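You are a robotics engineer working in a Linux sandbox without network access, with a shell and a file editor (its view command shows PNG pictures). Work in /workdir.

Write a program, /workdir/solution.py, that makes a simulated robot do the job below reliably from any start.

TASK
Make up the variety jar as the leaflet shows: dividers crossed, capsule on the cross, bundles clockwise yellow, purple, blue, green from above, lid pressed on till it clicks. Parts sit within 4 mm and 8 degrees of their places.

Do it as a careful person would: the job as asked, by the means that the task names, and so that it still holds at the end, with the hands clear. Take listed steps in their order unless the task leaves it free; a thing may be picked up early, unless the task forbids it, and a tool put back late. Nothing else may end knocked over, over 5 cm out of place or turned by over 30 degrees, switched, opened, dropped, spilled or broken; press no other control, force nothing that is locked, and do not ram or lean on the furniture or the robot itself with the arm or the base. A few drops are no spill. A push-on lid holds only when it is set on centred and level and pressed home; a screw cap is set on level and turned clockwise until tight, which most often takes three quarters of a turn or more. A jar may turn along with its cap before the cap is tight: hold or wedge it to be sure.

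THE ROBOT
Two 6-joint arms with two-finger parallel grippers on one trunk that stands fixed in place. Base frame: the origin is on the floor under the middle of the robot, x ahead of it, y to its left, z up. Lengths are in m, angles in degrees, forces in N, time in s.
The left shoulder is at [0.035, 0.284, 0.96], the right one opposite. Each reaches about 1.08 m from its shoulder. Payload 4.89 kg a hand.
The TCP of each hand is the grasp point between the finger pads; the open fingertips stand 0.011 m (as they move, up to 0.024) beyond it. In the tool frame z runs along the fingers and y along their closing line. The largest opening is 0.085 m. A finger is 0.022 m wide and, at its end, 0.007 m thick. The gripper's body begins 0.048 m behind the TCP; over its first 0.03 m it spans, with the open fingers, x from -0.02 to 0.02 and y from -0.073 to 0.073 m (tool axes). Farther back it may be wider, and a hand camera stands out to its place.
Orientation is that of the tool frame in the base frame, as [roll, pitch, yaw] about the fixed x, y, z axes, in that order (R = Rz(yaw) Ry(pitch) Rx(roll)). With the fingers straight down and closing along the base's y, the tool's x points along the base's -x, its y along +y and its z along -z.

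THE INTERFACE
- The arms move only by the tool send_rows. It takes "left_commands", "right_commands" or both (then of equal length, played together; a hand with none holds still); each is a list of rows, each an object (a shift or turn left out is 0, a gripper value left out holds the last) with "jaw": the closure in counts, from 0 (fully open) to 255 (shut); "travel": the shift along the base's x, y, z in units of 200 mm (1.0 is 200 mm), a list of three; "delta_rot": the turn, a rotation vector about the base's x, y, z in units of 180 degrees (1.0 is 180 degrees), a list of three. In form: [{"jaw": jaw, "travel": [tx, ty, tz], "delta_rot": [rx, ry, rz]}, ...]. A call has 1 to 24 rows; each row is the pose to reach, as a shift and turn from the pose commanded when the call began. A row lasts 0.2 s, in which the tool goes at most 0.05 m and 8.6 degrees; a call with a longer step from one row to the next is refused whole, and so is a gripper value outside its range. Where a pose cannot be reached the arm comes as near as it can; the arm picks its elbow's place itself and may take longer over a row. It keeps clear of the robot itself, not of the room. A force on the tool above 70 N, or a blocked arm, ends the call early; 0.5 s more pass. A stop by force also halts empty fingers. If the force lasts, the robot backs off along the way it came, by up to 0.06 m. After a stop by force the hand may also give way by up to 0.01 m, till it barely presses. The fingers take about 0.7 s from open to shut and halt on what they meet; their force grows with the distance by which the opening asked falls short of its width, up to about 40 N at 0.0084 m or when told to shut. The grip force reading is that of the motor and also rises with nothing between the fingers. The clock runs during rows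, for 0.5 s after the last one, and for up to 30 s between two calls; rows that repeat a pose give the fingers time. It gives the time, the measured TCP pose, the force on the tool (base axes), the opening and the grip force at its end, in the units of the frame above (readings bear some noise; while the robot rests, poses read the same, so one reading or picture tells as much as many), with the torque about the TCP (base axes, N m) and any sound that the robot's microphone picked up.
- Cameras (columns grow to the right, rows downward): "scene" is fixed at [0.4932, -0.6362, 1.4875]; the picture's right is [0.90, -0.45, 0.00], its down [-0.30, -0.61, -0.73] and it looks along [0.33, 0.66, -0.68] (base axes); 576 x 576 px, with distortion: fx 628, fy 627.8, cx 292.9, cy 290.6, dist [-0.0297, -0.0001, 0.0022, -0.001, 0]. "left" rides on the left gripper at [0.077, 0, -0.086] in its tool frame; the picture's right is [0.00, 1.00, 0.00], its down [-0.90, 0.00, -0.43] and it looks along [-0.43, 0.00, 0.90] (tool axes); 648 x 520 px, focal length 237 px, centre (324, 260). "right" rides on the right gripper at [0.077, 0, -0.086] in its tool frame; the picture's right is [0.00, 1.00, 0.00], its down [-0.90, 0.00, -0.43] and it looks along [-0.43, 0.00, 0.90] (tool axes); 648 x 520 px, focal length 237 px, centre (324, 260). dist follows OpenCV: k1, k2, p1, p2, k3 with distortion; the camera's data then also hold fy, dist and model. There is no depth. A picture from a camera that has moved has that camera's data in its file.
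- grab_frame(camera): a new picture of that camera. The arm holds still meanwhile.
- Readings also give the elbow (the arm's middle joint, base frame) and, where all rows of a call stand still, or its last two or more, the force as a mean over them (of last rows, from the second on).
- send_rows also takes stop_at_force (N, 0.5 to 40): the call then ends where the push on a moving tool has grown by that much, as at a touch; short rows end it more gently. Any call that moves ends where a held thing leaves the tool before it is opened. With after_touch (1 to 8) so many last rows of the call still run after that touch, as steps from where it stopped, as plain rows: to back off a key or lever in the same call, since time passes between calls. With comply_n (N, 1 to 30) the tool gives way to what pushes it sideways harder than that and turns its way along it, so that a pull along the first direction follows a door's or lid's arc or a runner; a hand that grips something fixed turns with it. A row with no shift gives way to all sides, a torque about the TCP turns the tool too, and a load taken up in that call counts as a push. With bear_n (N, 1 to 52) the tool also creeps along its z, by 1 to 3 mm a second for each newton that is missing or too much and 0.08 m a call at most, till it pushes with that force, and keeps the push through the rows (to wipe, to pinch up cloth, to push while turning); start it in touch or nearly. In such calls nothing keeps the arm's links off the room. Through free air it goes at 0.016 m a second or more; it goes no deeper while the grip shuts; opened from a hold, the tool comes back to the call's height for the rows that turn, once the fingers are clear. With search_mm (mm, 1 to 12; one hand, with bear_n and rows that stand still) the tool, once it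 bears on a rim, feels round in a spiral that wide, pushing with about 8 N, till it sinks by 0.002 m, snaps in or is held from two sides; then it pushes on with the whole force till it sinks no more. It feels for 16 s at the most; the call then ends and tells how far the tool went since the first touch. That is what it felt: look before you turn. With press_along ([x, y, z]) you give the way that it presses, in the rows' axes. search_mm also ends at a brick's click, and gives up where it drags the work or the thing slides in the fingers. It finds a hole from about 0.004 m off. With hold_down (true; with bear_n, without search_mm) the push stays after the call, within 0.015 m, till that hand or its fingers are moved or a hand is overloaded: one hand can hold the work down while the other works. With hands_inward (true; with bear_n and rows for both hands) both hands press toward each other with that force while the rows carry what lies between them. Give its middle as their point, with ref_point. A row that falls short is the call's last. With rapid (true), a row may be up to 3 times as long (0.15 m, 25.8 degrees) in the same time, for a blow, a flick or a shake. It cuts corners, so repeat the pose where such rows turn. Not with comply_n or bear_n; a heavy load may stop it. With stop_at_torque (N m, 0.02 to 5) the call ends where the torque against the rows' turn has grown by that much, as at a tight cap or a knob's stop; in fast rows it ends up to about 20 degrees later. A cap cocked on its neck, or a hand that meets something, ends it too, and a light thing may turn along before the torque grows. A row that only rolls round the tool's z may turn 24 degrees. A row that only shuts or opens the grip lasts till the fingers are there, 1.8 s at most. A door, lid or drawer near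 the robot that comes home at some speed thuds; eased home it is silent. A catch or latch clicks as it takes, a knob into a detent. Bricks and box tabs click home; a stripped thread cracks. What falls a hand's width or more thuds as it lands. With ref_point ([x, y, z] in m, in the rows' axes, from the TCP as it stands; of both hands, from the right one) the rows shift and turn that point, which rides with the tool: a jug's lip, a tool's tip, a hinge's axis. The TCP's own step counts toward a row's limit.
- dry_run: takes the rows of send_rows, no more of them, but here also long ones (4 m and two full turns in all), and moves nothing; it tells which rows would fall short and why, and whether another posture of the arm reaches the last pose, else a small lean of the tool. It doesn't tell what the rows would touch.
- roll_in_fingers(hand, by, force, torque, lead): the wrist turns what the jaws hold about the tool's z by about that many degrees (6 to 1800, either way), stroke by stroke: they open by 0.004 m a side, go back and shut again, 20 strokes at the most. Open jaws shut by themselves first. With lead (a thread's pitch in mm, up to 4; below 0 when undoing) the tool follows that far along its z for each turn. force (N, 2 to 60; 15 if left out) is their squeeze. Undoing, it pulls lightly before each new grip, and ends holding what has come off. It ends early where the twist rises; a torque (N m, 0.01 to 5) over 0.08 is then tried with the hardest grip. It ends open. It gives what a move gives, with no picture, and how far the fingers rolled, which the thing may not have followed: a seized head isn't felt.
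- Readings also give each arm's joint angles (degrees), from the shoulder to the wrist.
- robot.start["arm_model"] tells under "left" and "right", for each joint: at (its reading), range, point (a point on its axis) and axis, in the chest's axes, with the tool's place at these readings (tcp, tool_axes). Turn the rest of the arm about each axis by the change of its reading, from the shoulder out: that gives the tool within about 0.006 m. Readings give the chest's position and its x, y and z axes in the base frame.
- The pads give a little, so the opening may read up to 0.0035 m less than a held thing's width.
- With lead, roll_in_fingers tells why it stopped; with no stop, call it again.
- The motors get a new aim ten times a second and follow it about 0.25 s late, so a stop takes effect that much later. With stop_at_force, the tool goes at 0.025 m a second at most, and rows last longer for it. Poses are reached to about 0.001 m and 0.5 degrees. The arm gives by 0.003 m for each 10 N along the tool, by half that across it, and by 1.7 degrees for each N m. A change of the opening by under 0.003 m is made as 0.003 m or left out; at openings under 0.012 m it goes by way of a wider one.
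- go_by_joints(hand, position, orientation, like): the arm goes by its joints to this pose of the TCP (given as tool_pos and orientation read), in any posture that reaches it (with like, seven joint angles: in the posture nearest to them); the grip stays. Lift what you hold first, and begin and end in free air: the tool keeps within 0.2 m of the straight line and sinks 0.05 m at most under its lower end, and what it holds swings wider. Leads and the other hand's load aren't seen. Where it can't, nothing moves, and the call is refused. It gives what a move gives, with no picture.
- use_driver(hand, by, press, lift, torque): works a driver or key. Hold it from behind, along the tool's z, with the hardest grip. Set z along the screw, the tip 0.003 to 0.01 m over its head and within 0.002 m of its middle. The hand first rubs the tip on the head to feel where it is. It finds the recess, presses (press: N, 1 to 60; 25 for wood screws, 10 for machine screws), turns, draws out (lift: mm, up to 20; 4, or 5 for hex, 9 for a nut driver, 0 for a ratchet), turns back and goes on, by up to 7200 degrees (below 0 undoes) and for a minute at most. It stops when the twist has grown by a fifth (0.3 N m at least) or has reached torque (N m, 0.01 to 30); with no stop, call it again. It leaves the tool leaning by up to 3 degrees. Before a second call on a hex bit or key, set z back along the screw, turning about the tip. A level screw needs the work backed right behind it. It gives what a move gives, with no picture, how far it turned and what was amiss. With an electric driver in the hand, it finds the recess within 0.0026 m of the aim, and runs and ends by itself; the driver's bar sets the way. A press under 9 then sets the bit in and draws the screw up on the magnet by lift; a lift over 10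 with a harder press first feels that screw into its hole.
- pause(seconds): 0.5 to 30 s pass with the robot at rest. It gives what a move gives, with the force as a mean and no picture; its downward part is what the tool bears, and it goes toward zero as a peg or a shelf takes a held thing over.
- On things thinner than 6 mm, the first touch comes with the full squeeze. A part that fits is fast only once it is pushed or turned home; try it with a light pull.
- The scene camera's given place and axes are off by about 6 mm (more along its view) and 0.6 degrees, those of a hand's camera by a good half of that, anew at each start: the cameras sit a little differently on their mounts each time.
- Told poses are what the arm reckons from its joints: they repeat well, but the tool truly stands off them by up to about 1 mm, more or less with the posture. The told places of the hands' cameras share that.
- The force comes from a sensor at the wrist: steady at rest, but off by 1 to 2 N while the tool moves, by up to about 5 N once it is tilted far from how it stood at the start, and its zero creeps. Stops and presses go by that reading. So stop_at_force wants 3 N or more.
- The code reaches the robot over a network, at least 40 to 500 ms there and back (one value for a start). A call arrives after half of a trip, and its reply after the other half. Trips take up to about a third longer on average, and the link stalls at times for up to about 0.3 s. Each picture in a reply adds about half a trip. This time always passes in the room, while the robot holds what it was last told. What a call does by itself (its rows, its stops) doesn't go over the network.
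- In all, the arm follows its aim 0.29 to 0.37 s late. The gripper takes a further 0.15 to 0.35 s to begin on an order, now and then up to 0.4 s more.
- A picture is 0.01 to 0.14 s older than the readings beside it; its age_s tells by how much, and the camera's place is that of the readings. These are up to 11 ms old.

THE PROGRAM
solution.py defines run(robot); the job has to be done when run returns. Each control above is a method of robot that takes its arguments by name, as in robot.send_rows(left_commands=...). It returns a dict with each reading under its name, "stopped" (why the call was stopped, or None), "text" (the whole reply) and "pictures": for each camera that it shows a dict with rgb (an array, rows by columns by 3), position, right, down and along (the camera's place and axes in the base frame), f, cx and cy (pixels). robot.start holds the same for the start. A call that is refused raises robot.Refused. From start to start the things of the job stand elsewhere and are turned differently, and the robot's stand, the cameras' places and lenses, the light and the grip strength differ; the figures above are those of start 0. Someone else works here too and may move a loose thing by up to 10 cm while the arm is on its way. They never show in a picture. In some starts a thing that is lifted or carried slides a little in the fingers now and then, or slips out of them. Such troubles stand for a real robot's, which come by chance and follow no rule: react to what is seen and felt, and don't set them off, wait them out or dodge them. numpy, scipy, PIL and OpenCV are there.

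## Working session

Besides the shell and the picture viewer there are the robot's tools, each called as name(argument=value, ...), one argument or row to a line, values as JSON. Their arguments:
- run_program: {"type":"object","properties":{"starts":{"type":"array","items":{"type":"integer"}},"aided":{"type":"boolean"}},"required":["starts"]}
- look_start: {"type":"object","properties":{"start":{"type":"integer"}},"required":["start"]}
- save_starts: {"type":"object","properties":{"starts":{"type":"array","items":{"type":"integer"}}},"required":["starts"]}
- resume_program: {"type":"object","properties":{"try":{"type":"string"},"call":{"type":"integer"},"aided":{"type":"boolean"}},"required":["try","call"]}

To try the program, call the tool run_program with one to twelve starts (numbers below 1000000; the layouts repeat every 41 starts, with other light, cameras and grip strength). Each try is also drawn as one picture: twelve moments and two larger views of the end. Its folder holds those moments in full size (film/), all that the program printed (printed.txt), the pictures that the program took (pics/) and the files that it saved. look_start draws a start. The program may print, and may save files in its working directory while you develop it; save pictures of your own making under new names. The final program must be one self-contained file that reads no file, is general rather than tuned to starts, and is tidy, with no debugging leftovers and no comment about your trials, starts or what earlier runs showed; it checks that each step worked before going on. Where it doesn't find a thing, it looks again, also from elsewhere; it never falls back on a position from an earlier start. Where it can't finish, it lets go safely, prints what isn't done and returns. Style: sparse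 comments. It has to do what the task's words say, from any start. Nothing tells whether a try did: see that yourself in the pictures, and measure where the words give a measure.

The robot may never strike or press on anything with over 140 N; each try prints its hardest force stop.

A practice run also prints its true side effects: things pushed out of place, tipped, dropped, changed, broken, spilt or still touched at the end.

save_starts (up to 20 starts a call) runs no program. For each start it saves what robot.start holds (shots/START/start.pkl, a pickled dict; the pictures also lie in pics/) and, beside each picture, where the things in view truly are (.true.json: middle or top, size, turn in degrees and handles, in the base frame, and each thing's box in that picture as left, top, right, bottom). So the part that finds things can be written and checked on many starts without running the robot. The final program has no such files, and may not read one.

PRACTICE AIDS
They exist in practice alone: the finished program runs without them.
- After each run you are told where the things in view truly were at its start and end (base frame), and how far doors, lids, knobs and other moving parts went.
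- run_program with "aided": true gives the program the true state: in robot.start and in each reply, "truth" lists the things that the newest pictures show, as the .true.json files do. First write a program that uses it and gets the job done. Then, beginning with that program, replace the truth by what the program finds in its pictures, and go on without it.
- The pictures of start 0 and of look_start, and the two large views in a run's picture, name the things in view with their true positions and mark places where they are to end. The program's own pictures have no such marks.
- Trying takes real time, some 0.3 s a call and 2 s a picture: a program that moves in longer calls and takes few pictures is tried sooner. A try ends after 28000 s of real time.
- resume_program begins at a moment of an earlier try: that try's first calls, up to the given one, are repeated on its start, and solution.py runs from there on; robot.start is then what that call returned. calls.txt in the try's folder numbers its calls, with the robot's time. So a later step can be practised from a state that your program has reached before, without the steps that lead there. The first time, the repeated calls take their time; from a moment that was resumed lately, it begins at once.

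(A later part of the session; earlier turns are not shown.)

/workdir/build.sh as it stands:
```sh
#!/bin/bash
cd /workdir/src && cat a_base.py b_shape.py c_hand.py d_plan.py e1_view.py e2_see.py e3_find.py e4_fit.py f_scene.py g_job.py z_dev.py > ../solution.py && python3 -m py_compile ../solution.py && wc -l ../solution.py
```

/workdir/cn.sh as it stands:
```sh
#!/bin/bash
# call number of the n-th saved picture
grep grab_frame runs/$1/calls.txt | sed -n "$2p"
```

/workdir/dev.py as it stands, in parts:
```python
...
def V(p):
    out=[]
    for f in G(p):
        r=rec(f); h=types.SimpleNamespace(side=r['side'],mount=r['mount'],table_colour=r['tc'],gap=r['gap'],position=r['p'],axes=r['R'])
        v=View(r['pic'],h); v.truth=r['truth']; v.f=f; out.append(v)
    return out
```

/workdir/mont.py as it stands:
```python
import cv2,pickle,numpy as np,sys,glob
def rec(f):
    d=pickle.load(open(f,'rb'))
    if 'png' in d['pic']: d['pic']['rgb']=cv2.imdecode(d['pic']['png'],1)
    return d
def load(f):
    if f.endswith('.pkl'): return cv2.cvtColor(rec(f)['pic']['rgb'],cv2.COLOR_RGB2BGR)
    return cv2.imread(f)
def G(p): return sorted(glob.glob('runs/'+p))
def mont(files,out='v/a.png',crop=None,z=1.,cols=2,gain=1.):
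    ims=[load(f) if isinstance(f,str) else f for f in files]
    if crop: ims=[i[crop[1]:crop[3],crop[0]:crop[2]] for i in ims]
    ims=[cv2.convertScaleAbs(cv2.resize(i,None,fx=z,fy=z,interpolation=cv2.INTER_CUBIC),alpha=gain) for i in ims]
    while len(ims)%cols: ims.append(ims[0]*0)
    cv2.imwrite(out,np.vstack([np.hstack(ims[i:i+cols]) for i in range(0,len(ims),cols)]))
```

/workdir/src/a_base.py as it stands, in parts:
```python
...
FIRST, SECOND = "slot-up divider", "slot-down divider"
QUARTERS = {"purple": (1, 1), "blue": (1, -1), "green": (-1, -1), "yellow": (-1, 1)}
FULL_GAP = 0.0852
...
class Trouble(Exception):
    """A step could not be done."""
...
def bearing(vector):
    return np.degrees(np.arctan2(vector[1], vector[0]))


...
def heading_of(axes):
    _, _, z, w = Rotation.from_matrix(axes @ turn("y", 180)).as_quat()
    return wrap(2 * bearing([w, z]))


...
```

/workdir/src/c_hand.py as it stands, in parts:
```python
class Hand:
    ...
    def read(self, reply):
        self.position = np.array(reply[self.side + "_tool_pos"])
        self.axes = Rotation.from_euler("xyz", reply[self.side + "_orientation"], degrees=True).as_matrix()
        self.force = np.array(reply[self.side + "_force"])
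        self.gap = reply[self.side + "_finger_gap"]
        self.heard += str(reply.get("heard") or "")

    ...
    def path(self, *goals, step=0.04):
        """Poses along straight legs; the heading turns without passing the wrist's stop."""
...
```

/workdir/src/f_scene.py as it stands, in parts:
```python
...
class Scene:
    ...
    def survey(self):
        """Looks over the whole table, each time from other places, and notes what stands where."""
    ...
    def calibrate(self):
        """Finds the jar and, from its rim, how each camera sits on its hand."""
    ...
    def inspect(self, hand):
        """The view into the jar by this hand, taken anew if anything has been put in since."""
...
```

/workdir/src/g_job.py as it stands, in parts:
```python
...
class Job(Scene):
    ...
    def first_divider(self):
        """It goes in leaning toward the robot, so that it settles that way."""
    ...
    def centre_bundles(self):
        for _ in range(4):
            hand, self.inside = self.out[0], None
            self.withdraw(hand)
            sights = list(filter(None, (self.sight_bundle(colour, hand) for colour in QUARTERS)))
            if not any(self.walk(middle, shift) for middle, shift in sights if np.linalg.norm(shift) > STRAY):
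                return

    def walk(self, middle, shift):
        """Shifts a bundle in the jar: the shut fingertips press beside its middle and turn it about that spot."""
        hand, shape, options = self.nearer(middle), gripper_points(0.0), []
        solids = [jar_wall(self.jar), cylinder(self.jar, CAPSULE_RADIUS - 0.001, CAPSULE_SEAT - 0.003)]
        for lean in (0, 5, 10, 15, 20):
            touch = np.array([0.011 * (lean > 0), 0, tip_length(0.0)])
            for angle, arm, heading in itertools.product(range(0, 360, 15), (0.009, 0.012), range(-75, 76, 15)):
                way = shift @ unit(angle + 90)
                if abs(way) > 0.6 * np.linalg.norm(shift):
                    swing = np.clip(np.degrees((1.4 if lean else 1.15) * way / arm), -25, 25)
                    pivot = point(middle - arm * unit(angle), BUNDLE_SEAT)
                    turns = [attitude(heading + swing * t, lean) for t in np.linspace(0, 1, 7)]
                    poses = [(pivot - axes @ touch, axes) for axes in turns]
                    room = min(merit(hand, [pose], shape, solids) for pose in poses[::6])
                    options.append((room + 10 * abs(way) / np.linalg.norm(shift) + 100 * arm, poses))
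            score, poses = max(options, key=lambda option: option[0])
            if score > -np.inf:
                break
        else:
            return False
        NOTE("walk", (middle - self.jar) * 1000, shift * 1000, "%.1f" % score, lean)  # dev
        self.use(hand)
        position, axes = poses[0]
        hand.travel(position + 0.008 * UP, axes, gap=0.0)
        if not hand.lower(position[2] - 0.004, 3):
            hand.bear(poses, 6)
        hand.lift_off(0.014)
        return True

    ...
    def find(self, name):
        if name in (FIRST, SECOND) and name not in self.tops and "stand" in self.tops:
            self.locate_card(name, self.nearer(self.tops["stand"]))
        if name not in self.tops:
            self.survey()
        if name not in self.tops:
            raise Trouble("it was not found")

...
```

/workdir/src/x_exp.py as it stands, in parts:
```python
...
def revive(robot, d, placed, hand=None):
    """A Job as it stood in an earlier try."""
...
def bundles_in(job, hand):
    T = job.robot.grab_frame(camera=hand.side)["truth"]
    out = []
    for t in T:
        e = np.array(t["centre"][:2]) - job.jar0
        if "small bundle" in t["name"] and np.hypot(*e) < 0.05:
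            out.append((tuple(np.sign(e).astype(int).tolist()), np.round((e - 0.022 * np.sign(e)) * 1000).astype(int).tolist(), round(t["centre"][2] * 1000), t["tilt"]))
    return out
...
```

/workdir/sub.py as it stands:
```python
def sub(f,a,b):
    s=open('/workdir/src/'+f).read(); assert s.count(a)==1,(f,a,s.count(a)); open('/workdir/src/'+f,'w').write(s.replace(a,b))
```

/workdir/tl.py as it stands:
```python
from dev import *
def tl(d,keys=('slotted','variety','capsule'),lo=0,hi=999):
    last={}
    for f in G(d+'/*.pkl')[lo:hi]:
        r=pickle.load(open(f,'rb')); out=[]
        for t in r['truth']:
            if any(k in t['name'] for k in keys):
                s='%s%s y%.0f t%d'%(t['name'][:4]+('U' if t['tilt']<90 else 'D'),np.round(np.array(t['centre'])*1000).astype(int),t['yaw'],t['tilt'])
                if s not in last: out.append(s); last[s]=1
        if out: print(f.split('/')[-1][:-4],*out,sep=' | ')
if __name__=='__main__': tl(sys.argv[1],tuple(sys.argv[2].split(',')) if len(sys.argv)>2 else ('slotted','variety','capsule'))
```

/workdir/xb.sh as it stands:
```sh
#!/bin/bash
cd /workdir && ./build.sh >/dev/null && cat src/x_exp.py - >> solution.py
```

```bash
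cd /workdir; cat fin.py; python3 fin.py '06[09]_*' | cut -c1-200; grep -l "slipped" runs/0[2-6]*/printed.txt | wc -l;  grep -o "[a-z -]*: it slipped[^;]*" runs/0[0-6]*/printed.txt | cut -c1-120; ls -d runs/0{17,20,23,24,27,33,37,57,60,69}_* | wc -l
```

```text
from dev import *
def final(d):
    last={}
    for f in G(d+'/*.pkl'):
        r=pickle.load(open(f,'rb')); T=r['truth'] or []
        for t in T:
            if 'variety' in t['name']: last['jar']=t
        if 'jar' not in last: continue
        j=np.array(last['jar']['centre'])
        for t in T:
            e=np.array(t['centre'])-j
            if np.hypot(*e[:2])<0.05 and t['centre'][2]<0.81 and 'small bundle' in t['name']: last[tuple(np.sign(e[:2]).astype(int))]=(t,e)
            if np.hypot(*e[:2])<0.05 and t['centre'][2]<0.83 and 'slotted' in t['name']: last['U' if t['tilt']<90 else 'D']=(t,e)
    return last
if __name__=='__main__':
  for d in sorted(glob.glob('runs/'+sys.argv[1])):
    L=final(d[5:]); out=[]
    for q in QUARTERS.values():
        if q in L:
            t,e=L[q]; err=(e[:2]-0.022*np.array(q))*np.array(q)*1000; out.append('(%2.0f %2.0f)%s t%d'%(*err,'*' if np.hypot(*err)>2.9 else ' ',t['tilt']))
    if 'D' in L: print(d[5:], 'cross %2.0f %2.0f y%2.0f'%(*(L['D'][1][:2]*1000),wrap(L['D'][0]['yaw'],90)),*out)
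060_start59 cross  0  0 y 1 ( 0 -0)  t0 (-1  1)  t0 ( 1 -0)  t0 (-0  1)  t0
060_start60 cross  1  0 y 0 ( 1 -0)  t0 ( 1 -0)  t0 (-1  2)  t0 (-1  1)  t0
060_start87 cross  1  1 y 0 ( 0  1)  t0 ( 1 -0)  t0 (-1  1)  t0 ( 0  0)  t0
060_start88 cross  0  0 y 0 ( 1 -1)  t0 ( 0  1)  t0 ( 0  1)  t0 ( 1 -0)  t0
060_start89 cross  1  0 y 0 ( 0 -0)  t0 ( 1  0)  t0 ( 0  0)  t0 (-1  1)  t0
060_start90 cross  1  0 y 0 ( 1  1)  t0 (-1 -0)  t0 ( 0 -0)  t0 ( 0 -0)  t0
060_start91 cross  1 -2 y-3 ( 3 -4)* t0 ( 2  1)  t0 (-1  1)  t0 (-1  0)  t0
060_start92 cross  1  0 y 1 ( 1 -0)  t0 ( 1 -1)  t0 (-1  0)  t0 ( 0 -1)  t0
060_start93 cross -1 -1 y 0 ( 0  0)  t0 ( 0  1)  t0 ( 1  1)  t0 ( 2  0)  t0
060_start94 cross  2  1 y 0 ( 1 -1)  t0 ( 1  0)  t0 (-1  0)  t0 (-1 -0)  t0
060_start95 cross  2  0 y 0 ( 2 -1)  t0 ( 1  0)  t0 (-1  1)  t0 (-2  1)  t0
060_start96 cross  0  1 y-1 ( 0  0)  t0 ( 0 -1)  t0 ( 1 -2)  t0 (-1  2)  t0
069_start100 cross  1  0 y 2 ( 1 -0)  t0 ( 2  1)  t0 (-2 -0)  t0 ( 1  1)  t0
069_start101 cross  0  1 y-2 ( 0  0)  t0 (-1 -1)  t0 ( 1 -0)  t0 (-3  1)* t0
069_start123 cross  0  0 y 0 (-1  0)  t0 ( 1 -0)  t0 ( 0 -0)  t0 ( 1  0)  t0
069_start124 cross  0  0 y 0 ( 0  0)  t0 ( 1 -0)  t0 ( 0  2)  t0 (-1  0)  t0
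069_start125 cross  0  0 y 1 (-1  2)  t0 ( 2 -2)  t0 ( 0 -0)  t0 ( 0  0)  t0
069_start126 cross  1  0 y 1 ( 1 -1)  t0 ( 2 -1)  t0 (-1 -0)  t0 (-1  0)  t0
069_start127 cross  0  0 y 0 ( 0  1)  t0 ( 2  0)  t0 ( 0  1)  t0 ( 0  1)  t0
069_start128 cross  1  1 y 0 ( 0  1)  t0 ( 1 -1)  t0 ( 0 -1)  t0 (-1  1)  t0
069_start129 cross  1  1 y 0 ( 1  1)  t0 ( 2  0)  t0 (-1  0)  t0 ( 0  2)  t0
069_start97 cross  1  0 y 0 ( 0  1)  t0 ( 0 -2)  t0 ( 0  0)  t0 (-1  1)  t0
069_start98 cross  1 -1 y-1 ( 2 -1)  t0 ( 0  1)  t0 (-1  1)  t0 (-2  1)  t0
069_start99 cross  1  1 y 2 ( 0  1)  t0 ( 2 -2)  t0 (-1  1)  t0 ( 0  1)  t0
9
runs/021_start1/printed.txt:slot-up divider: it slipped out of the fingers
runs/021_start1/printed.txt:slot-up divider: it slipped out of the fingers
runs/024_start9/printed.txt:slot-down divider: it slipped out of the fingers
runs/027_start7/printed.txt:lid: it slipped out of the fingers
runs/027_start9/printed.txt:slot-down divider: it slipped out of the fingers
runs/033_start19/printed.txt:slot-down divider: it slipped out of the fingers
runs/033_start56/printed.txt:lid: it slipped out of the fingers
runs/037_start45/printed.txt:lid: it slipped out of the fingers
runs/057_start58/printed.txt:capsule: it slipped out of the fingers
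runs/057_start60/printed.txt:slot-up divider: it slipped out of the fingers
86
```

run_program(
  starts=[20,21,22,23,24,25,26,27,28,29],
  aided=true,
)

```text
start 20: the program ran to its end; ended at 567 s after 247 calls; force stops 0; side effects: none; picture: runs/070_start20/film.png
truly, at the start (base frame, m): slotted divider middle [0.692, 0.345, 0.798], turned -69.0 degrees; slotted divider middle [0.747, 0.367, 0.798], turned -69.0 degrees; drying capsule middle [0.783, -0.043, 0.752], turned -61.0 degrees; small bundle middle [0.88, -0.238, 0.799], turned -67.0 degrees; small bundle middle [0.753, -0.223, 0.799], turned -55.0 degrees; small bundle middle [0.809, -0.293, 0.799], turned -43.0 degrees; small bundle middle [0.824, -0.167, 0.799], turned -31.0 degrees; knobbed copper lid middle [0.881, 0.478, 0.757], turned -116.0 degrees; divider stand middle [0.719, 0.356, 0.755], turned -69.0 degrees; bundle tray middle [0.817, -0.23, 0.748], turned -52.0 degrees; variety jar middle [0.775, 0.08, 0.817], turned -90.0 degrees
truly, at the end (base frame, m): slotted divider middle [0.776, 0.08, 0.8], turned 89.0 degrees; slotted divider middle [0.777, 0.08, 0.8], turned -1.0 degrees; small bundle middle [0.754, 0.102, 0.805], turned -36.0 degrees; small bundle middle [0.753, 0.058, 0.805], turned -59.0 degrees; small bundle middle [0.798, 0.057, 0.805], turned -41.0 degrees; knobbed copper lid middle [0.776, 0.08, 0.894], turned -116.0 degrees
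mesh 4; peck 0 [0. 0.] slide 2 sunk 11.3; 1.6; lid [0. 0.] 19 0.0;

start 21: the program ran to its end; ended at 532 s after 252 calls; force stops 0; side effects: none; picture: runs/070_start21/film.png
truly, at the start (base frame, m): slotted divider middle [0.733, 0.323, 0.798], turned -118.0 degrees; slotted divider middle [0.786, 0.295, 0.798], turned -118.0 degrees; drying capsule middle [0.951, 0.11, 0.752], turned 59.0 degrees; small bundle middle [0.88, -0.321, 0.799], turned -96.0 degrees; small bundle middle [0.778, -0.246, 0.799], turned -84.0 degrees; small bundle middle [0.791, -0.335, 0.799], turned -72.0 degrees; small bundle middle [0.867, -0.232, 0.799], turned -60.0 degrees; knobbed copper lid middle [0.899, 0.578, 0.757], turned 137.0 degrees; divider stand middle [0.759, 0.309, 0.755], turned -118.0 degrees; variety jar middle [0.825, 0.08, 0.817], turned -90.0 degrees
truly, at the end (base frame, m): slotted divider middle [0.827, 0.08, 0.8], turned -91.0 degrees; slotted divider middle [0.826, 0.08, 0.8], turned 179.0 degrees; small bundle middle [0.806, 0.1, 0.805], turned -82.0 degrees; small bundle middle [0.804, 0.055, 0.805], turned -77.0 degrees; small bundle middle [0.848, 0.056, 0.805], turned -47.0 degrees; knobbed copper lid middle [0.826, 0.079, 0.894], turned 137.0 degrees
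mesh 5; peck 0 [0. 0.] slide 1 sunk 9.8; walk [-18.947  26.691] [-2.4 -4.2] 13.1 0; 1.7; lid [0. 0.] 19 0.1;

start 22: the program ran to its end; ended at 514 s after 250 calls; force stops 0; side effects: none; picture: runs/070_start22/film.png
truly, at the start (base frame, m): slotted divider middle [0.785, 0.274, 0.798], turned -105.0 degrees; slotted divider middle [0.843, 0.259, 0.798], turned -105.0 degrees; drying capsule middle [0.972, 0.146, 0.752], turned 91.0 degrees; small bundle middle [0.906, -0.418, 0.799], turned -89.0 degrees; small bundle middle [0.795, -0.356, 0.799], turned -77.0 degrees; small bundle middle [0.82, -0.443, 0.799], turned -65.0 degrees; small bundle middle [0.881, -0.331, 0.799], turned -53.0 degrees; knobbed copper lid middle [0.87, 0.465, 0.757], turned 159.0 degrees; divider stand middle [0.814, 0.267, 0.755], turned -105.0 degrees; variety jar middle [0.825, -0.02, 0.817], turned -90.0 degrees; bundle tray middle [0.85, -0.387, 0.748], turned -74.0 degrees
truly, at the end (base frame, m): slotted divider middle [0.824, -0.02, 0.8], turned -90.0 degrees; slotted divider middle [0.825, -0.02, 0.8], turned -180.0 degrees; small bundle middle [0.803, 0.002, 0.805], turned -88.0 degrees; small bundle middle [0.803, -0.043, 0.805], turned -82.0 degrees; small bundle middle [0.847, -0.043, 0.805], turned -49.0 degrees; knobbed copper lid middle [0.825, -0.021, 0.894], turned 158.0 degrees
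mesh 4; peck 0 [0. 0.] slide 1 sunk 10.5; lid: it has moved
1.3; lid [0. 0.] 19 0.1;

start 23: the program ran to its end; ended at 678 s after 263 calls; force stops 0; side effects: none; picture: runs/070_start23/film.png
truly, at the start (base frame, m): slotted divider middle [0.784, 0.393, 0.798], turned -99.0 degrees; slotted divider middle [0.843, 0.384, 0.798], turned -99.0 degrees; drying capsule middle [0.788, -0.005, 0.752], turned -43.0 degrees; small bundle middle [0.907, -0.326, 0.799], turned -115.0 degrees; small bundle middle [0.834, -0.222, 0.799], turned -103.0 degrees; small bundle middle [0.818, -0.31, 0.799], turned -91.0 degrees; small bundle middle [0.923, -0.237, 0.799], turned -79.0 degrees; knobbed copper lid middle [0.663, 0.377, 0.757], turned 14.0 degrees; variety jar middle [0.775, 0.08, 0.817], turned -90.0 degrees; divider stand middle [0.813, 0.388, 0.755], turned -99.0 degrees
truly, at the end (base frame, m): slotted divider middle [0.778, 0.079, 0.8], turned -91.0 degrees; slotted divider middle [0.778, 0.079, 0.8], turned 180.0 degrees; small bundle middle [0.756, 0.102, 0.805], turned -87.0 degrees; small bundle middle [0.756, 0.056, 0.805], turned -98.0 degrees; small bundle middle [0.801, 0.057, 0.805], turned -91.0 degrees; knobbed copper lid middle [0.777, 0.079, 0.894], turned 13.0 degrees
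mesh 4; right 95 20 0 -0.0075 0.0179; peck 0 [0. 0.] slide 1 sunk 11.0; 1.4; lid [0. 0.] 30 -14.7;

start 24: the program ran to its end; ended at 556 s after 269 calls; force stops 0; side effects: none; picture: runs/070_start24/film.png
truly, at the start (base frame, m): slotted divider middle [0.712, 0.238, 0.798], turned -103.0 degrees; slotted divider middle [0.771, 0.225, 0.798], turned -103.0 degrees; drying capsule middle [0.722, -0.149, 0.752], turned -57.0 degrees; small bundle middle [0.923, -0.402, 0.799], turned -73.0 degrees; small bundle middle [0.798, -0.375, 0.799], turned -61.0 degrees; small bundle middle [0.847, -0.451, 0.799], turned -49.0 degrees; small bundle middle [0.874, -0.326, 0.799], turned -37.0 degrees; knobbed copper lid middle [0.929, 0.481, 0.757], turned 44.0 degrees; divider stand middle [0.742, 0.231, 0.755], turned -103.0 degrees; variety jar middle [0.775, -0.02, 0.817], turned -90.0 degrees; bundle tray middle [0.861, -0.389, 0.748], turned -58.0 degrees
truly, at the end (base frame, m): slotted divider middle [0.775, -0.019, 0.8], turned -89.0 degrees; slotted divider middle [0.775, -0.019, 0.8], turned -180.0 degrees; small bundle middle [0.754, 0.004, 0.805], turned -77.0 degrees; small bundle middle [0.753, -0.041, 0.805], turned -53.0 degrees; small bundle middle [0.798, -0.041, 0.805], turned -51.0 degrees; knobbed copper lid middle [0.775, -0.02, 0.894], turned 49.0 degrees
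slot-down divider: it slipped out of the fingers
   ! left stopped in row 1 (left hand): the held thing left the tool; the commanded pose is now the measured one [0.765 0.227 0.895] 0.0 t 139.1
mesh 3; peck 0 [0. 0.] slide 5 sunk 9.7; lid: it has moved
1.4; lid [0. 0.] 19 -0.2;

start 25: the program ran to its end; ended at 595 s after 241 calls; force stops 0; side effects: none; picture: runs/070_start25/film.png
truly, at the start (base frame, m): slotted divider middle [0.789, 0.222, 0.798], turned -85.0 degrees; slotted divider middle [0.848, 0.227, 0.798], turned -85.0 degrees; drying capsule middle [0.847, 0.485, 0.752], turned 54.0 degrees; small bundle middle [0.767, -0.198, 0.799], turned -110.0 degrees; small bundle middle [0.685, -0.101, 0.799], turned -98.0 degrees; small bundle middle [0.678, -0.191, 0.799], turned -86.0 degrees; small bundle middle [0.775, -0.109, 0.799], turned -74.0 degrees; knobbed copper lid middle [0.951, 0.451, 0.757], turned 18.0 degrees; bundle tray middle [0.726, -0.15, 0.748], turned -95.0 degrees; divider stand middle [0.818, 0.224, 0.755], turned -85.0 degrees; variety jar middle [0.775, 0.08, 0.817], turned -90.0 degrees
truly, at the end (base frame, m): slotted divider middle [0.776, 0.081, 0.8], turned 90.0 degrees; slotted divider middle [0.776, 0.081, 0.8], turned 0.0 degrees; small bundle middle [0.754, 0.104, 0.805], turned -70.0 degrees; small bundle middle [0.754, 0.059, 0.805], turned -105.0 degrees; small bundle middle [0.798, 0.059, 0.805], turned -83.0 degrees; knobbed copper lid middle [0.775, 0.081, 0.894], turned 22.0 degrees
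mesh 4; peck 0 [0. 0.] slide 2 sunk 11.1; 0.6; lid [0. 0.] 19 -1.2;

start 26: the program ran to its end; ended at 511 s after 241 calls; force stops 0; side effects: none; picture: runs/070_start26/film.png
truly, at the start (base frame, m): slotted divider middle [0.715, 0.319, 0.798], turned -88.0 degrees; slotted divider middle [0.775, 0.321, 0.798], turned -88.0 degrees; drying capsule middle [0.724, 0.214, 0.752], turned 64.0 degrees; small bundle middle [0.804, -0.285, 0.799], turned -87.0 degrees; small bundle middle [0.69, -0.228, 0.799], turned -75.0 degrees; small bundle middle [0.718, -0.313, 0.799], turned -63.0 degrees; small bundle middle [0.775, -0.199, 0.799], turned -51.0 degrees; knobbed copper lid middle [0.855, 0.484, 0.757], turned -60.0 degrees; divider stand middle [0.745, 0.32, 0.755], turned -88.0 degrees; bundle tray middle [0.747, -0.256, 0.748], turned -72.0 degrees; variety jar middle [0.775, 0.03, 0.817], turned -90.0 degrees
truly, at the end (base frame, m): slotted divider middle [0.775, 0.03, 0.8], turned 90.0 degrees; slotted divider middle [0.775, 0.029, 0.8], turned 0.0 degrees; small bundle middle [0.752, 0.051, 0.805], turned -85.0 degrees; small bundle middle [0.753, 0.007, 0.805], turned -81.0 degrees; small bundle middle [0.797, 0.006, 0.805], turned -60.0 degrees; knobbed copper lid middle [0.775, 0.03, 0.894], turned -60.0 degrees
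mesh 4; peck 0 [0. 0.] slide 2 sunk 11.1; 1.1; lid [0. 0.] 19 -0.2;

start 27: the program ran to its end; ended at 766 s after 335 calls; force stops 0; side effects: none; picture: runs/070_start27/film.png
truly, at the start (base frame, m): slotted divider middle [0.805, 0.262, 0.798], turned -110.0 degrees; slotted divider middle [0.861, 0.241, 0.798], turned -110.0 degrees; drying capsule middle [0.612, 0.074, 0.752], turned 176.0 degrees; small bundle middle [0.842, -0.3, 0.799], turned -101.0 degrees; small bundle middle [0.746, -0.217, 0.799], turned -89.0 degrees; small bundle middle [0.752, -0.306, 0.799], turned -77.0 degrees; small bundle middle [0.836, -0.211, 0.799], turned -65.0 degrees; knobbed copper lid middle [0.756, 0.41, 0.757], turned 0.0 degrees; bundle tray middle [0.794, -0.258, 0.748], turned -86.0 degrees; variety jar middle [0.775, 0.03, 0.817], turned -90.0 degrees; divider stand middle [0.833, 0.252, 0.755], turned -110.0 degrees
truly, at the end (base frame, m): slotted divider middle [0.775, 0.028, 0.8], turned -91.0 degrees; slotted divider middle [0.775, 0.028, 0.8], turned -180.0 degrees; small bundle middle [0.753, 0.05, 0.805], turned -102.0 degrees; small bundle middle [0.753, 0.007, 0.805], turned -89.0 degrees; small bundle middle [0.798, 0.006, 0.805], turned -46.0 degrees; knobbed copper lid middle [0.776, 0.028, 0.894], turned 0.0 degrees
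   ! left stopped in row 3 (left hand): the held thing left the tool; the commanded pose is now the measured one [0.803 0.263 0.903] 0.0 t 110.5
slot-up divider: it slipped out of the fingers
   ! left stopped in row 3 (left hand): the held thing left the tool; the commanded pose is now the measured one [0.801 0.263 0.903] 0.0 t 143.9
slot-up divider: it slipped out of the fingers
mesh 6; peck 0 [0. 0.] slide 2 sunk 11.1; walk [ 18.843 -20.138] [ 2.7 -2.1] 13.0 0; walk [ 19.45 -21.4 ] [ 2.4 -0.6] 13.3 0; walk [ 19.143 -21.038] [ 2.4 -1.2] 13.1 0; walk [ 19.044 -21.144] [ 2.7 -0.9] 13.3 0; walk [ 19.014 -21.955] [ 2.7 -0.3] 13.2 0; walk [ 19.106 -22.106] [2.7 0. ] 13.1 0; 1.3; lid [0. 0.] 19 0.1;

start 28: the program ran to its end; ended at 502 s after 245 calls; force stops 0; side effects: none; picture: runs/070_start28/film.png
truly, at the start (base frame, m): slotted divider middle [0.833, 0.196, 0.798], turned -82.0 degrees; slotted divider middle [0.892, 0.205, 0.798], turned -82.0 degrees; drying capsule middle [0.643, -0.105, 0.752], turned 178.0 degrees; small bundle middle [0.824, -0.321, 0.799], turned -119.0 degrees; small bundle middle [0.758, -0.212, 0.799], turned -107.0 degrees; small bundle middle [0.737, -0.299, 0.799], turned -95.0 degrees; small bundle middle [0.845, -0.233, 0.799], turned -83.0 degrees; knobbed copper lid middle [0.861, 0.438, 0.757], turned 45.0 degrees; variety jar middle [0.775, -0.02, 0.817], turned -90.0 degrees
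truly, at the end (base frame, m): slotted divider middle [0.775, -0.019, 0.8], turned 90.0 degrees; slotted divider middle [0.775, -0.018, 0.8], turned 0.0 degrees; small bundle middle [0.753, 0.004, 0.805], turned -125.0 degrees; small bundle middle [0.752, -0.041, 0.805], turned -101.0 degrees; small bundle middle [0.798, -0.04, 0.805], turned -97.0 degrees; knobbed copper lid middle [0.776, -0.019, 0.894], turned 45.0 degrees
mesh 4; peck 0 [0. 0.] slide 2 sunk 10.9; 1.0; lid [0. 0.] 19 -0.5;

start 29: the program ran to its end; ended at 477 s after 243 calls; force stops 0; side effects: none; picture: runs/070_start29/film.png
truly, at the start (base frame, m): slotted divider middle [0.72, 0.306, 0.798], turned -80.0 degrees; slotted divider middle [0.779, 0.317, 0.798], turned -80.0 degrees; drying capsule middle [0.829, 0.216, 0.752], turned -112.0 degrees; small bundle middle [0.914, -0.306, 0.799], turned -117.0 degrees; small bundle middle [0.844, -0.2, 0.799], turned -105.0 degrees; small bundle middle [0.826, -0.288, 0.799], turned -93.0 degrees; small bundle middle [0.933, -0.218, 0.799], turned -81.0 degrees; knobbed copper lid middle [0.821, 0.514, 0.757], turned -78.0 degrees; divider stand middle [0.749, 0.312, 0.755], turned -80.0 degrees; variety jar middle [0.825, 0.08, 0.817], turned -90.0 degrees
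truly, at the end (base frame, m): slotted divider middle [0.826, 0.079, 0.8], turned 89.0 degrees; slotted divider middle [0.826, 0.079, 0.8], turned -3.0 degrees; small bundle middle [0.806, 0.104, 0.805], turned -104.0 degrees; small bundle middle [0.803, 0.058, 0.805], turned -99.0 degrees; small bundle middle [0.847, 0.056, 0.805], turned -64.0 degrees; knobbed copper lid middle [0.825, 0.08, 0.894], turned -80.0 degrees
mesh 4; peck 0 [0. 0.] slide 1 sunk 10.4; -5.6; lid [0. 0.] 19 -6.7;
```

```bash
cd /workdir && python3 fin.py '070_*' | cut -c1-200; cat > /tmp/t.py <<'EOF'
import sys; sys.path.insert(0,'/workdir')
from dev import *
for v in V('070_start27/*inside*')[6:]:
    j=[t for t in v.truth if 'variety' in t['name']][0]['centre'][:2]
    print(v.f[-22:], np.round(np.array(j)*1000), [(np.round((np.array(t['centre'][:2])-j)*1000).astype(int).tolist(),t['yaw'],t['tilt']) for t in v.truth if ('small' in t['name'] or 'slotted' in t['name']) and np.linalg.norm(np.array(t['centre'][:2])-j)<0.05])
EOF
python3 /tmp/t.py; python3 tl.py 070_start24 lid; python3 tl.py 070_start22 lid;  python3 tl.py 069_start128 lid
```

```text
070_start20 cross  1  0 y-1 ( 1  1)  t0 ( 0  1)  t0 ( 1 -0)  t0 ( 0 -0)  t0
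070_start21 cross  0  1 y-1 ( 1 -1)  t0 ( 0  1)  t0 (-0  2)  t0 (-2 -1)  t0
070_start22 cross  0  1 y 0 (-1  0)  t0 ( 0 -0)  t0 (-0 -0)  t0 (-0  1)  t0
070_start23 cross  1  0 y 0 ( 1  0)  t0 ( 2 -0)  t0 (-1  1)  t0 (-1  1)  t0
070_start24 cross  0  1 y 0 ( 1  1)  t0 ( 1 -1)  t0 ( 0 -1)  t0 (-1  2)  t0
070_start25 cross  1  0 y 0 ( 1  1)  t0 ( 1  0)  t0 (-1  0)  t0 (-1  1)  t0
070_start26 cross  0 -1 y 0 ( 1  0)  t0 ( 0  2)  t0 ( 0  1)  t0 ( 1 -1)  t0
070_start27 cross -1  0 y 0 ( 1  1)  t0 ( 0 -0)  t0 ( 1 -1)  t0 ( 1  0)  t0
070_start28 cross -1  1 y 0 (-1  1)  t0 ( 0 -1)  t0 ( 2  0)  t0 ( 1  1)  t0
070_start29 cross  1 -1 y-3 ( 2 -2)  t0 ( 0  2)  t0 (-0 -0)  t0 (-3  2)* t0
27/051_left_inside.pkl [776.  29.] [([-1, 0], -90.0, 0), ([0, 0], -180.0, 180)]
7/052_right_inside.pkl [776.  29.] [([-1, 0], -90.0, 0), ([0, 0], -180.0, 180)]
7/058_right_inside.pkl [776.  29.] [([-1, 0], -90.0, 0), ([0, 0], -180.0, 180), ([22, 23], -33.0, 0)]
7/059_right_inside.pkl [776.  29.] [([-1, 0], -90.0, 0), ([0, 0], -180.0, 180), ([22, 23], -33.0, 0)]
7/065_right_inside.pkl [776.  29.] [([-1, 0], -92.0, 0), ([-1, 0], 180.0, 180), ([19, -20], -79.0, 0), ([22, 23], -33.0, 0)]
27/066_left_inside.pkl [776.  29.] [([-1, 0], -91.0, 0), ([-1, 0], -180.0, 180), ([19, -21], -74.0, 0), ([22, 23], -33.0, 0)]
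27/067_left_inside.pkl [776.  29.] [([-1, 0], -91.0, 0), ([-1, 0], -180.0, 180), ([19, -21], -70.0, 0), ([22, 22], -33.0, 0)]
27/068_left_inside.pkl [776.  29.] [([-1, 0], -91.0, 0), ([-1, 0], -180.0, 180), ([19, -22], -68.0, 0), ([22, 22], -33.0, 0)]
27/069_left_inside.pkl [776.  28.] [([-1, 1], -91.0, 0), ([-1, 0], -180.0, 180), ([19, -21], -63.0, 0), ([22, 23], -33.0, 0)]
7/070_right_inside.pkl [776.  28.] [([-1, 1], -91.0, 0), ([-1, 0], -180.0, 180), ([19, -21], -63.0, 0), ([22, 23], -33.0, 0)]
7/076_right_inside.pkl [776.  28.] [([-1, 1], -91.0, 0), ([-1, 1], -180.0, 180), ([-24, -21], -89.0, 0), ([19, -21], -63.0, 0), ([22, 23], -33.0, 0)]
27/077_left_inside.pkl [776.  28.] [([-1, 1], -91.0, 0), ([-1, 0], -180.0, 180), ([-24, -21], -89.0, 0), ([18, -22], -58.0, 0), ([22, 23], -33.0, 0)]
27/078_left_inside.pkl [776.  28.] [([-1, 1], -91.0, 0), ([-1, 0], -180.0, 180), ([-23, -21], -89.0, 0), ([22, -22], -46.0, 0), ([22, 23], -33.0, 0)]
27/079_left_inside.pkl [776.  28.] [([-1, 1], -91.0, 0), ([-1, 0], -180.0, 180), ([-23, -21], -89.0, 0), ([22, -22], -46.0, 0), ([22, 23], -33.0, 0)]
7/080_right_inside.pkl [776.  28.] [([-1, 1], -91.0, 0), ([-1, 0], -180.0, 180), ([-23, -21], -89.0, 0), ([22, -22], -46.0, 0), ([22, 23], -33.0, 0)]
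7/086_right_inside.pkl [776.  28.] [([-1, 1], -91.0, 0), ([-1, 0], -180.0, 180), ([-23, 23], -102.0, 0), ([-23, -21], -89.0, 0), ([22, -22], -46.0, 0), ([22, 23], -33.0, 0)]
7/087_right_inside.pkl [776.  28.] [([-1, 1], -91.0, 0), ([-1, 0], -180.0, 180), ([-23, 23], -102.0, 0), ([-23, -21], -89.0, 0), ([22, -22], -46.0, 0), ([22, 23], -33.0, 0)]
27/088_left_inside.pkl [776.  28.] [([-1, 1], -91.0, 0), ([-1, 0], -180.0, 180), ([-23, 23], -102.0, 0), ([-23, -21], -89.0, 0), ([22, -22], -46.0, 0), ([22, 23], -33.0, 0)]
27/094_left_inside.pkl [776.  28.] [([-1, 0], -91.0, 0), ([-1, 0], -180.0, 180), ([-23, 22], -102.0, 0), ([-23, -21], -89.0, 0), ([22, -22], -46.0, 0), ([23, 23], -33.0, 0)]
001_left_survey | knobU[929 481 757] y44 t0
075_left_pre_lid | knobU[975 429 757] y49 t0
081_left_grip_lid | knobU[975 431 757] y49 t0
082_left_over | knobU[774 -19 932] y49 t0
083_left_inside | knobU[775 -20 894] y49 t0
001_left_survey | knobU[870 465 757] y159 t0
068_left_pre_lid | knobU[916 411 757] y159 t0
069_left_inside | knobU[919 407 757] y159 t0
074_left_grip_lid | knobU[919 408 757] y159 t0
075_left_over | knobU[825 -20 932] y159 t0
076_left_inside | knobU[825 -21 894] y158 t0
001_left_survey | knobU[705 542 757] y148 t0
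069_left_pre_lid | knobU[682 509 757] y148 t0
070_left_inside | knobU[655 468 757] y145 t0
076_left_over | knobU[776  30 932] y145 t0
077_left_inside | knobU[777  30 894] y145 t0
```

```bash
cd /workdir && python3 - <<'EOF'
from sub import sub
sub('g_job.py','''        for _ in range(4):
            hand, self.inside = self.out[0], None''','''        for sense in (0, 1, -1, 1, -1):
            hand, self.inside = self.out[0], None''')
sub('g_job.py','self.walk(middle, shift) for','self.walk(middle, shift, sense) for')
sub('g_job.py','def walk(self, middle, shift):','def walk(self, middle, shift, sense):')
sub('g_job.py','''options.append((room + 10 * abs(way) / np.linalg.norm(shift) + 100 * arm, poses))''','''options.append((room + (10 * abs(way) + sense * way) / np.linalg.norm(shift) + 100 * arm, poses))''')
sub('g_job.py','''"%.1f" % score, lean)  # dev''','''"%.1f" % score, lean, sense, np.round(bearing(middle - poses[0][0][:2])), np.round([heading_of(poses[k][1]) for k in (0, -1)]))  # dev''')
EOF
./cn.sh 070_start27 65; ./xb.sh <<'EOF'
def run(robot):
    job = revive(robot, "070_start27", [FIRST, SECOND, "capsule"]); job.jar0 = job.jar.copy()
    hand = job.hands[1]; job.out = [hand]
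    job.inspect(hand)
    print(bundles_in(job, hand))
    job.centre_bundles()
    job.inside = None; job.inspect(job.out[0])
    print(bundles_in(job, job.out[0]))
EOF
```

```text
203 421.1 s grab_frame
```

resume_program(
  try="070_start27",
  call=203,
  aided=true,
)

```text
start 27: the program crashed; ended at 421 s after 0 calls; force stops 0; side effects: none; picture: runs/071_start27/film.png
truly, at the start (base frame, m): slotted divider middle [0.805, 0.262, 0.798], turned -110.0 degrees; slotted divider middle [0.861, 0.241, 0.798], turned -110.0 degrees; drying capsule middle [0.612, 0.074, 0.752], turned 176.0 degrees; small bundle middle [0.842, -0.3, 0.799], turned -101.0 degrees; small bundle middle [0.746, -0.217, 0.799], turned -89.0 degrees; small bundle middle [0.752, -0.306, 0.799], turned -77.0 degrees; small bundle middle [0.836, -0.211, 0.799], turned -65.0 degrees; knobbed copper lid middle [0.756, 0.41, 0.757], turned 0.0 degrees; bundle tray middle [0.794, -0.258, 0.748], turned -86.0 degrees; variety jar middle [0.775, 0.03, 0.817], turned -90.0 degrees; divider stand middle [0.833, 0.252, 0.755], turned -110.0 degrees
truly, at the end (base frame, m): slotted divider middle [0.775, 0.029, 0.8], turned -92.0 degrees; slotted divider middle [0.775, 0.029, 0.8], turned 180.0 degrees; drying capsule middle [0.774, 0.03, 0.854], turned 179.0 degrees; small bundle middle [0.842, -0.3, 0.799], turned -101.0 degrees; small bundle middle [0.746, -0.217, 0.799], turned -89.0 degrees; small bundle middle [0.795, 0.009, 0.805], turned -79.0 degrees; small bundle middle [0.798, 0.052, 0.805], turned -33.0 degrees; knobbed copper lid middle [0.756, 0.41, 0.757], turned 0.0 degrees; variety jar middle [0.776, 0.029, 0.817], turned -90.0 degrees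; leaflet middle [1.084, -0.005, 0.873], turned -72.0 degrees; bundle tray middle [0.794, -0.258, 0.748], turned -86.0 degrees; divider stand middle [0.833, 0.252, 0.755], turned -110.0 degrees
Traceback (most recent call last):
  File "solution.py", line 1393, in run
    job = revive(robot, "070_start27", [FIRST, SECOND, "capsule"]); job.jar0 = job.jar.copy()
  File "solution.py", line 1365, in revive
    st = pickle.load(open(f"/workdir/shots/{int(d.split('start')[1]) % 41}/start.pkl", "rb"))
                     ~~~~^^^^^^^^^^^^^^^^^^^^^^^^^^^^^^^^^^^^^^^^^^^^^^^^^^^^^^^^^^^^^^^^^^^
FileNotFoundError: [Errno 2] No such file or directory: '/workdir/shots/27/start.pkl'
```

```bash
cd /workdir && sed -i 's|st = pickle.load(open(f"/workdir/shots/{int(d.split(.start.)\[1\]) % 41}/start.pkl", "rb"))|st = pickle.load(open("/workdir/shots/0/start.pkl", "rb"))|' src/x_exp.py solution.py && grep -n "shots" solution.py
```

```text
1365:    st = pickle.load(open("/workdir/shots/0/start.pkl", "rb"))
```

resume_program(
  try="070_start27",
  call=203,
  aided=true,
)

```text
start 27: the program ran to its end; ended at 469 s after 18 calls; force stops 0; side effects: none; picture: runs/072_start27/film.png
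truly, at the start (base frame, m): slotted divider middle [0.805, 0.262, 0.798], turned -110.0 degrees; slotted divider middle [0.861, 0.241, 0.798], turned -110.0 degrees; drying capsule middle [0.612, 0.074, 0.752], turned 176.0 degrees; small bundle middle [0.842, -0.3, 0.799], turned -101.0 degrees; small bundle middle [0.746, -0.217, 0.799], turned -89.0 degrees; small bundle middle [0.752, -0.306, 0.799], turned -77.0 degrees; small bundle middle [0.836, -0.211, 0.799], turned -65.0 degrees; knobbed copper lid middle [0.756, 0.41, 0.757], turned 0.0 degrees; bundle tray middle [0.794, -0.258, 0.748], turned -86.0 degrees; variety jar middle [0.775, 0.03, 0.817], turned -90.0 degrees; divider stand middle [0.833, 0.252, 0.755], turned -110.0 degrees
truly, at the end (base frame, m): slotted divider middle [0.775, 0.029, 0.8], turned -92.0 degrees; slotted divider middle [0.775, 0.029, 0.8], turned -180.0 degrees; drying capsule middle [0.774, 0.029, 0.854], turned 179.0 degrees; small bundle middle [0.842, -0.3, 0.799], turned -101.0 degrees; small bundle middle [0.746, -0.217, 0.799], turned -89.0 degrees; small bundle middle [0.796, 0.007, 0.805], turned -68.0 degrees; small bundle middle [0.798, 0.052, 0.805], turned -33.0 degrees; knobbed copper lid middle [0.756, 0.41, 0.757], turned 0.0 degrees; variety jar middle [0.776, 0.029, 0.817], turned -90.0 degrees; divider stand middle [0.833, 0.252, 0.755], turned -110.0 degrees; leaflet middle [1.084, -0.005, 0.873], turned -72.0 degrees; bundle tray middle [0.794, -0.258, 0.748], turned -86.0 degrees
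[((1, -1), [-2, 1], 805, 0), ((1, 1), [1, 0], 805, 0)]
walk [ 19.143 -20.138] [ 2.4 -2.1] 12.9 0 0 -120.0 [-30. -13.]; [((1, -1), [-1, -1], 805, 0), ((1, 1), [1, 0], 805, 0)]
```

```bash
cd /workdir && grep -H "left the tool" runs/*/printed.txt | sed 's/printed.txt:.*! //; s/(.*hand): the held thing left the tool; the commanded pose is now the measured one//' ; grep -H "heard" runs/0[1-7]*/printed.txt | grep -v snap | sed 's/printed.txt:.*heard/ heard/' | head -20
```

```text
runs/017_start0/left stopped in row 3  [0.8616 0.2817 0.8985] 0.0 t 100.2
runs/017_start3/left stopped in row 4  [0.904  0.3866 0.9598] 0.0 t 338.5
runs/017_start7/left stopped in row 15  [0.6996 0.0593 1.0117] 0.0 t 75.8
runs/020_start10/left stopped in row 3  [0.8389 0.2292 0.8979] 0.0 t 73.0
runs/020_start8/left stopped in row 1  [0.7749 0.079  1.0111] 0.0 t 116.9
runs/021_start1/left stopped in row 3  [0.716 0.23  0.903] 0.0 t 84.0
runs/021_start1/left stopped in row 3  [0.722 0.231 0.903] 0.0 t 108.6
runs/022_start1/left stopped in row 1  [0.716 0.23  0.884] 0.0 t 86.4
runs/022_start1/printed.txt:<run_path>.Trouble: the arm was stopped: stopped in row 1 
runs/024_start9/left stopped in row 3  [0.956 0.164 0.892] 0.0 t 262.1
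runs/027_start7/left stopped in row 6  [0.914 0.298 0.96 ] 0.0 t 374.4
runs/027_start9/left stopped in row 3  [0.956 0.164 0.892] 0.0 t 161.1
runs/028_start11/right stopped in row 3  [ 0.88  -0.037  0.815] 0.0 t 228.1
runs/028_start11/printed.txt:Stopped ). Not done: capsule, purple, blue, green, yellow, lid
runs/029_start11/printed.txt:[ -1.2   0.7 -11.9] 0.2 0.0 [-0.5  0.2 -0.4] stopped in row 4 
runs/029_start11/printed.txt:<run_path>.Trouble: the arm was stopped: stopped in row 4 
runs/033_start19/left stopped in row 3  [0.878 0.355 0.894] 0.0 t 139.1
runs/033_start56/left stopped in row 7  [0.817 0.565 0.961] 0.0 t 619.8
runs/037_start45/left stopped in row 12  [0.819 0.278 0.96 ] 0.0 t 400.9
runs/057_start58/left stopped in row 8  [0.783 0.225 0.96 ] 0.0 t 220.8
runs/057_start60/left stopped in row 3  [0.83  0.373 0.903] 0.0 t 96.2
runs/070_start24/left stopped in row 1  [0.765 0.227 0.895] 0.0 t 139.1
runs/070_start27/left stopped in row 3  [0.803 0.263 0.903] 0.0 t 110.5
runs/070_start27/left stopped in row 3  [0.801 0.263 0.903] 0.0 t 143.9
runs/013_start2/ heard 
runs/013_start2/ heard 
runs/013_start2/ heard 
runs/013_start2/ heard 
runs/017_start3/ heard thud 338.5
runs/017_start7/ heard thud 75.8
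runs/027_start7/ heard thud 374.4
runs/033_start56/ heard thud 619.8
runs/037_start45/ heard thud 400.9
runs/057_start58/ heard thud 220.8
runs/057_start59/ heard thud 501.6
```

```bash
cd /workdir && cat > src/x_drop.py <<'EOF'

# Practice only: lets a part go on its way, as a slip would.
def arm_drop(job, victim, lo=0.0, hi=1.0):
    seed = int(job.robot.start["pictures"]["scene"]["rgb"].astype(np.int64).sum() % 100000)
    rng = np.random.default_rng(seed)
    frac, state = rng.uniform(lo, hi), {"done": False, "name": None}
    send, take = Hand.send, job.take
    def take2(name, *a, **k):
        r = take(name, *a, **k); state["name"] = name; state["from"] = r[0].hand.position[:2].copy(); return r
    job.take = take2
    def send2(hand, poses, gap=None, **options):
        if hand.held and not state["done"] and state["name"] == victim:
            total = np.linalg.norm(job.jar - state["from"])
            for k, (p, r) in enumerate(poses):
                if np.linalg.norm(p[:2] - state["from"]) > min(frac * total, total - 0.012) or k == len(poses) - 1 and np.linalg.norm(p[:2] - job.jar) < 0.03:
                    state["done"] = True
                    jaw = int(255 * (1 - (hand.gap + 0.006) / FULL_GAP))
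                    rows = [{"travel": ((p - hand.aim) / 0.2).tolist(), "delta_rot": (Rotation.from_matrix(r @ hand.aim_axes.T).as_rotvec() / np.pi).tolist(),
                             **({"jaw": jaw} if i >= k - 1 else {})} for i, (p, r) in enumerate(poses[:k + 2])]
                    job.robot.send_rows(**{hand.side + "_commands": rows})
                    reply = job.robot.send_rows(**{hand.side + "_commands": [{"jaw": jaw}] * 3})
                    reply = job.robot.send_rows(**{hand.side + "_commands": [{"jaw": 255}]})
                    hand.read(reply); hand.aim, hand.aim_axes, hand.held = hand.position, hand.axes, 0.0
                    print("DROP %.2f" % frac, end="; ")
                    raise Trouble("it slipped out of the fingers")
        return send(hand, poses, gap, **options)
    Hand.send = send2
    return state

def steps_of(job):
    return {FIRST: job.first_divider, SECOND: job.second_divider, "capsule": job.capsule,
            **{colour: partial(job.bundle, colour) for colour in QUARTERS}, "lid": job.lid}

def show(job, key):
    T = {}
    for cam in ("left", "right", "scene"):
        for t in job.robot.grab_frame(camera=cam)["truth"]:
            if key in t["name"]: T[tuple(t["centre"])] = t
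    print([(np.round(np.array(t["centre"]) * 1000).astype(int).tolist(), t["tilt"], t["yaw"]) for t in T.values()])
EOF
./xb.sh < <(cat src/x_drop.py; cat <<'EOF'
def run(robot):
    job = Job(robot)
    job.calibrate()
    arm_drop(job, FIRST)
    try:
        job.find(FIRST); job.first_divider()
    except Trouble as t:
        print(t)
    job.survey()
    show(job, "slotted")
EOF
)
```

```text
(no output)
```

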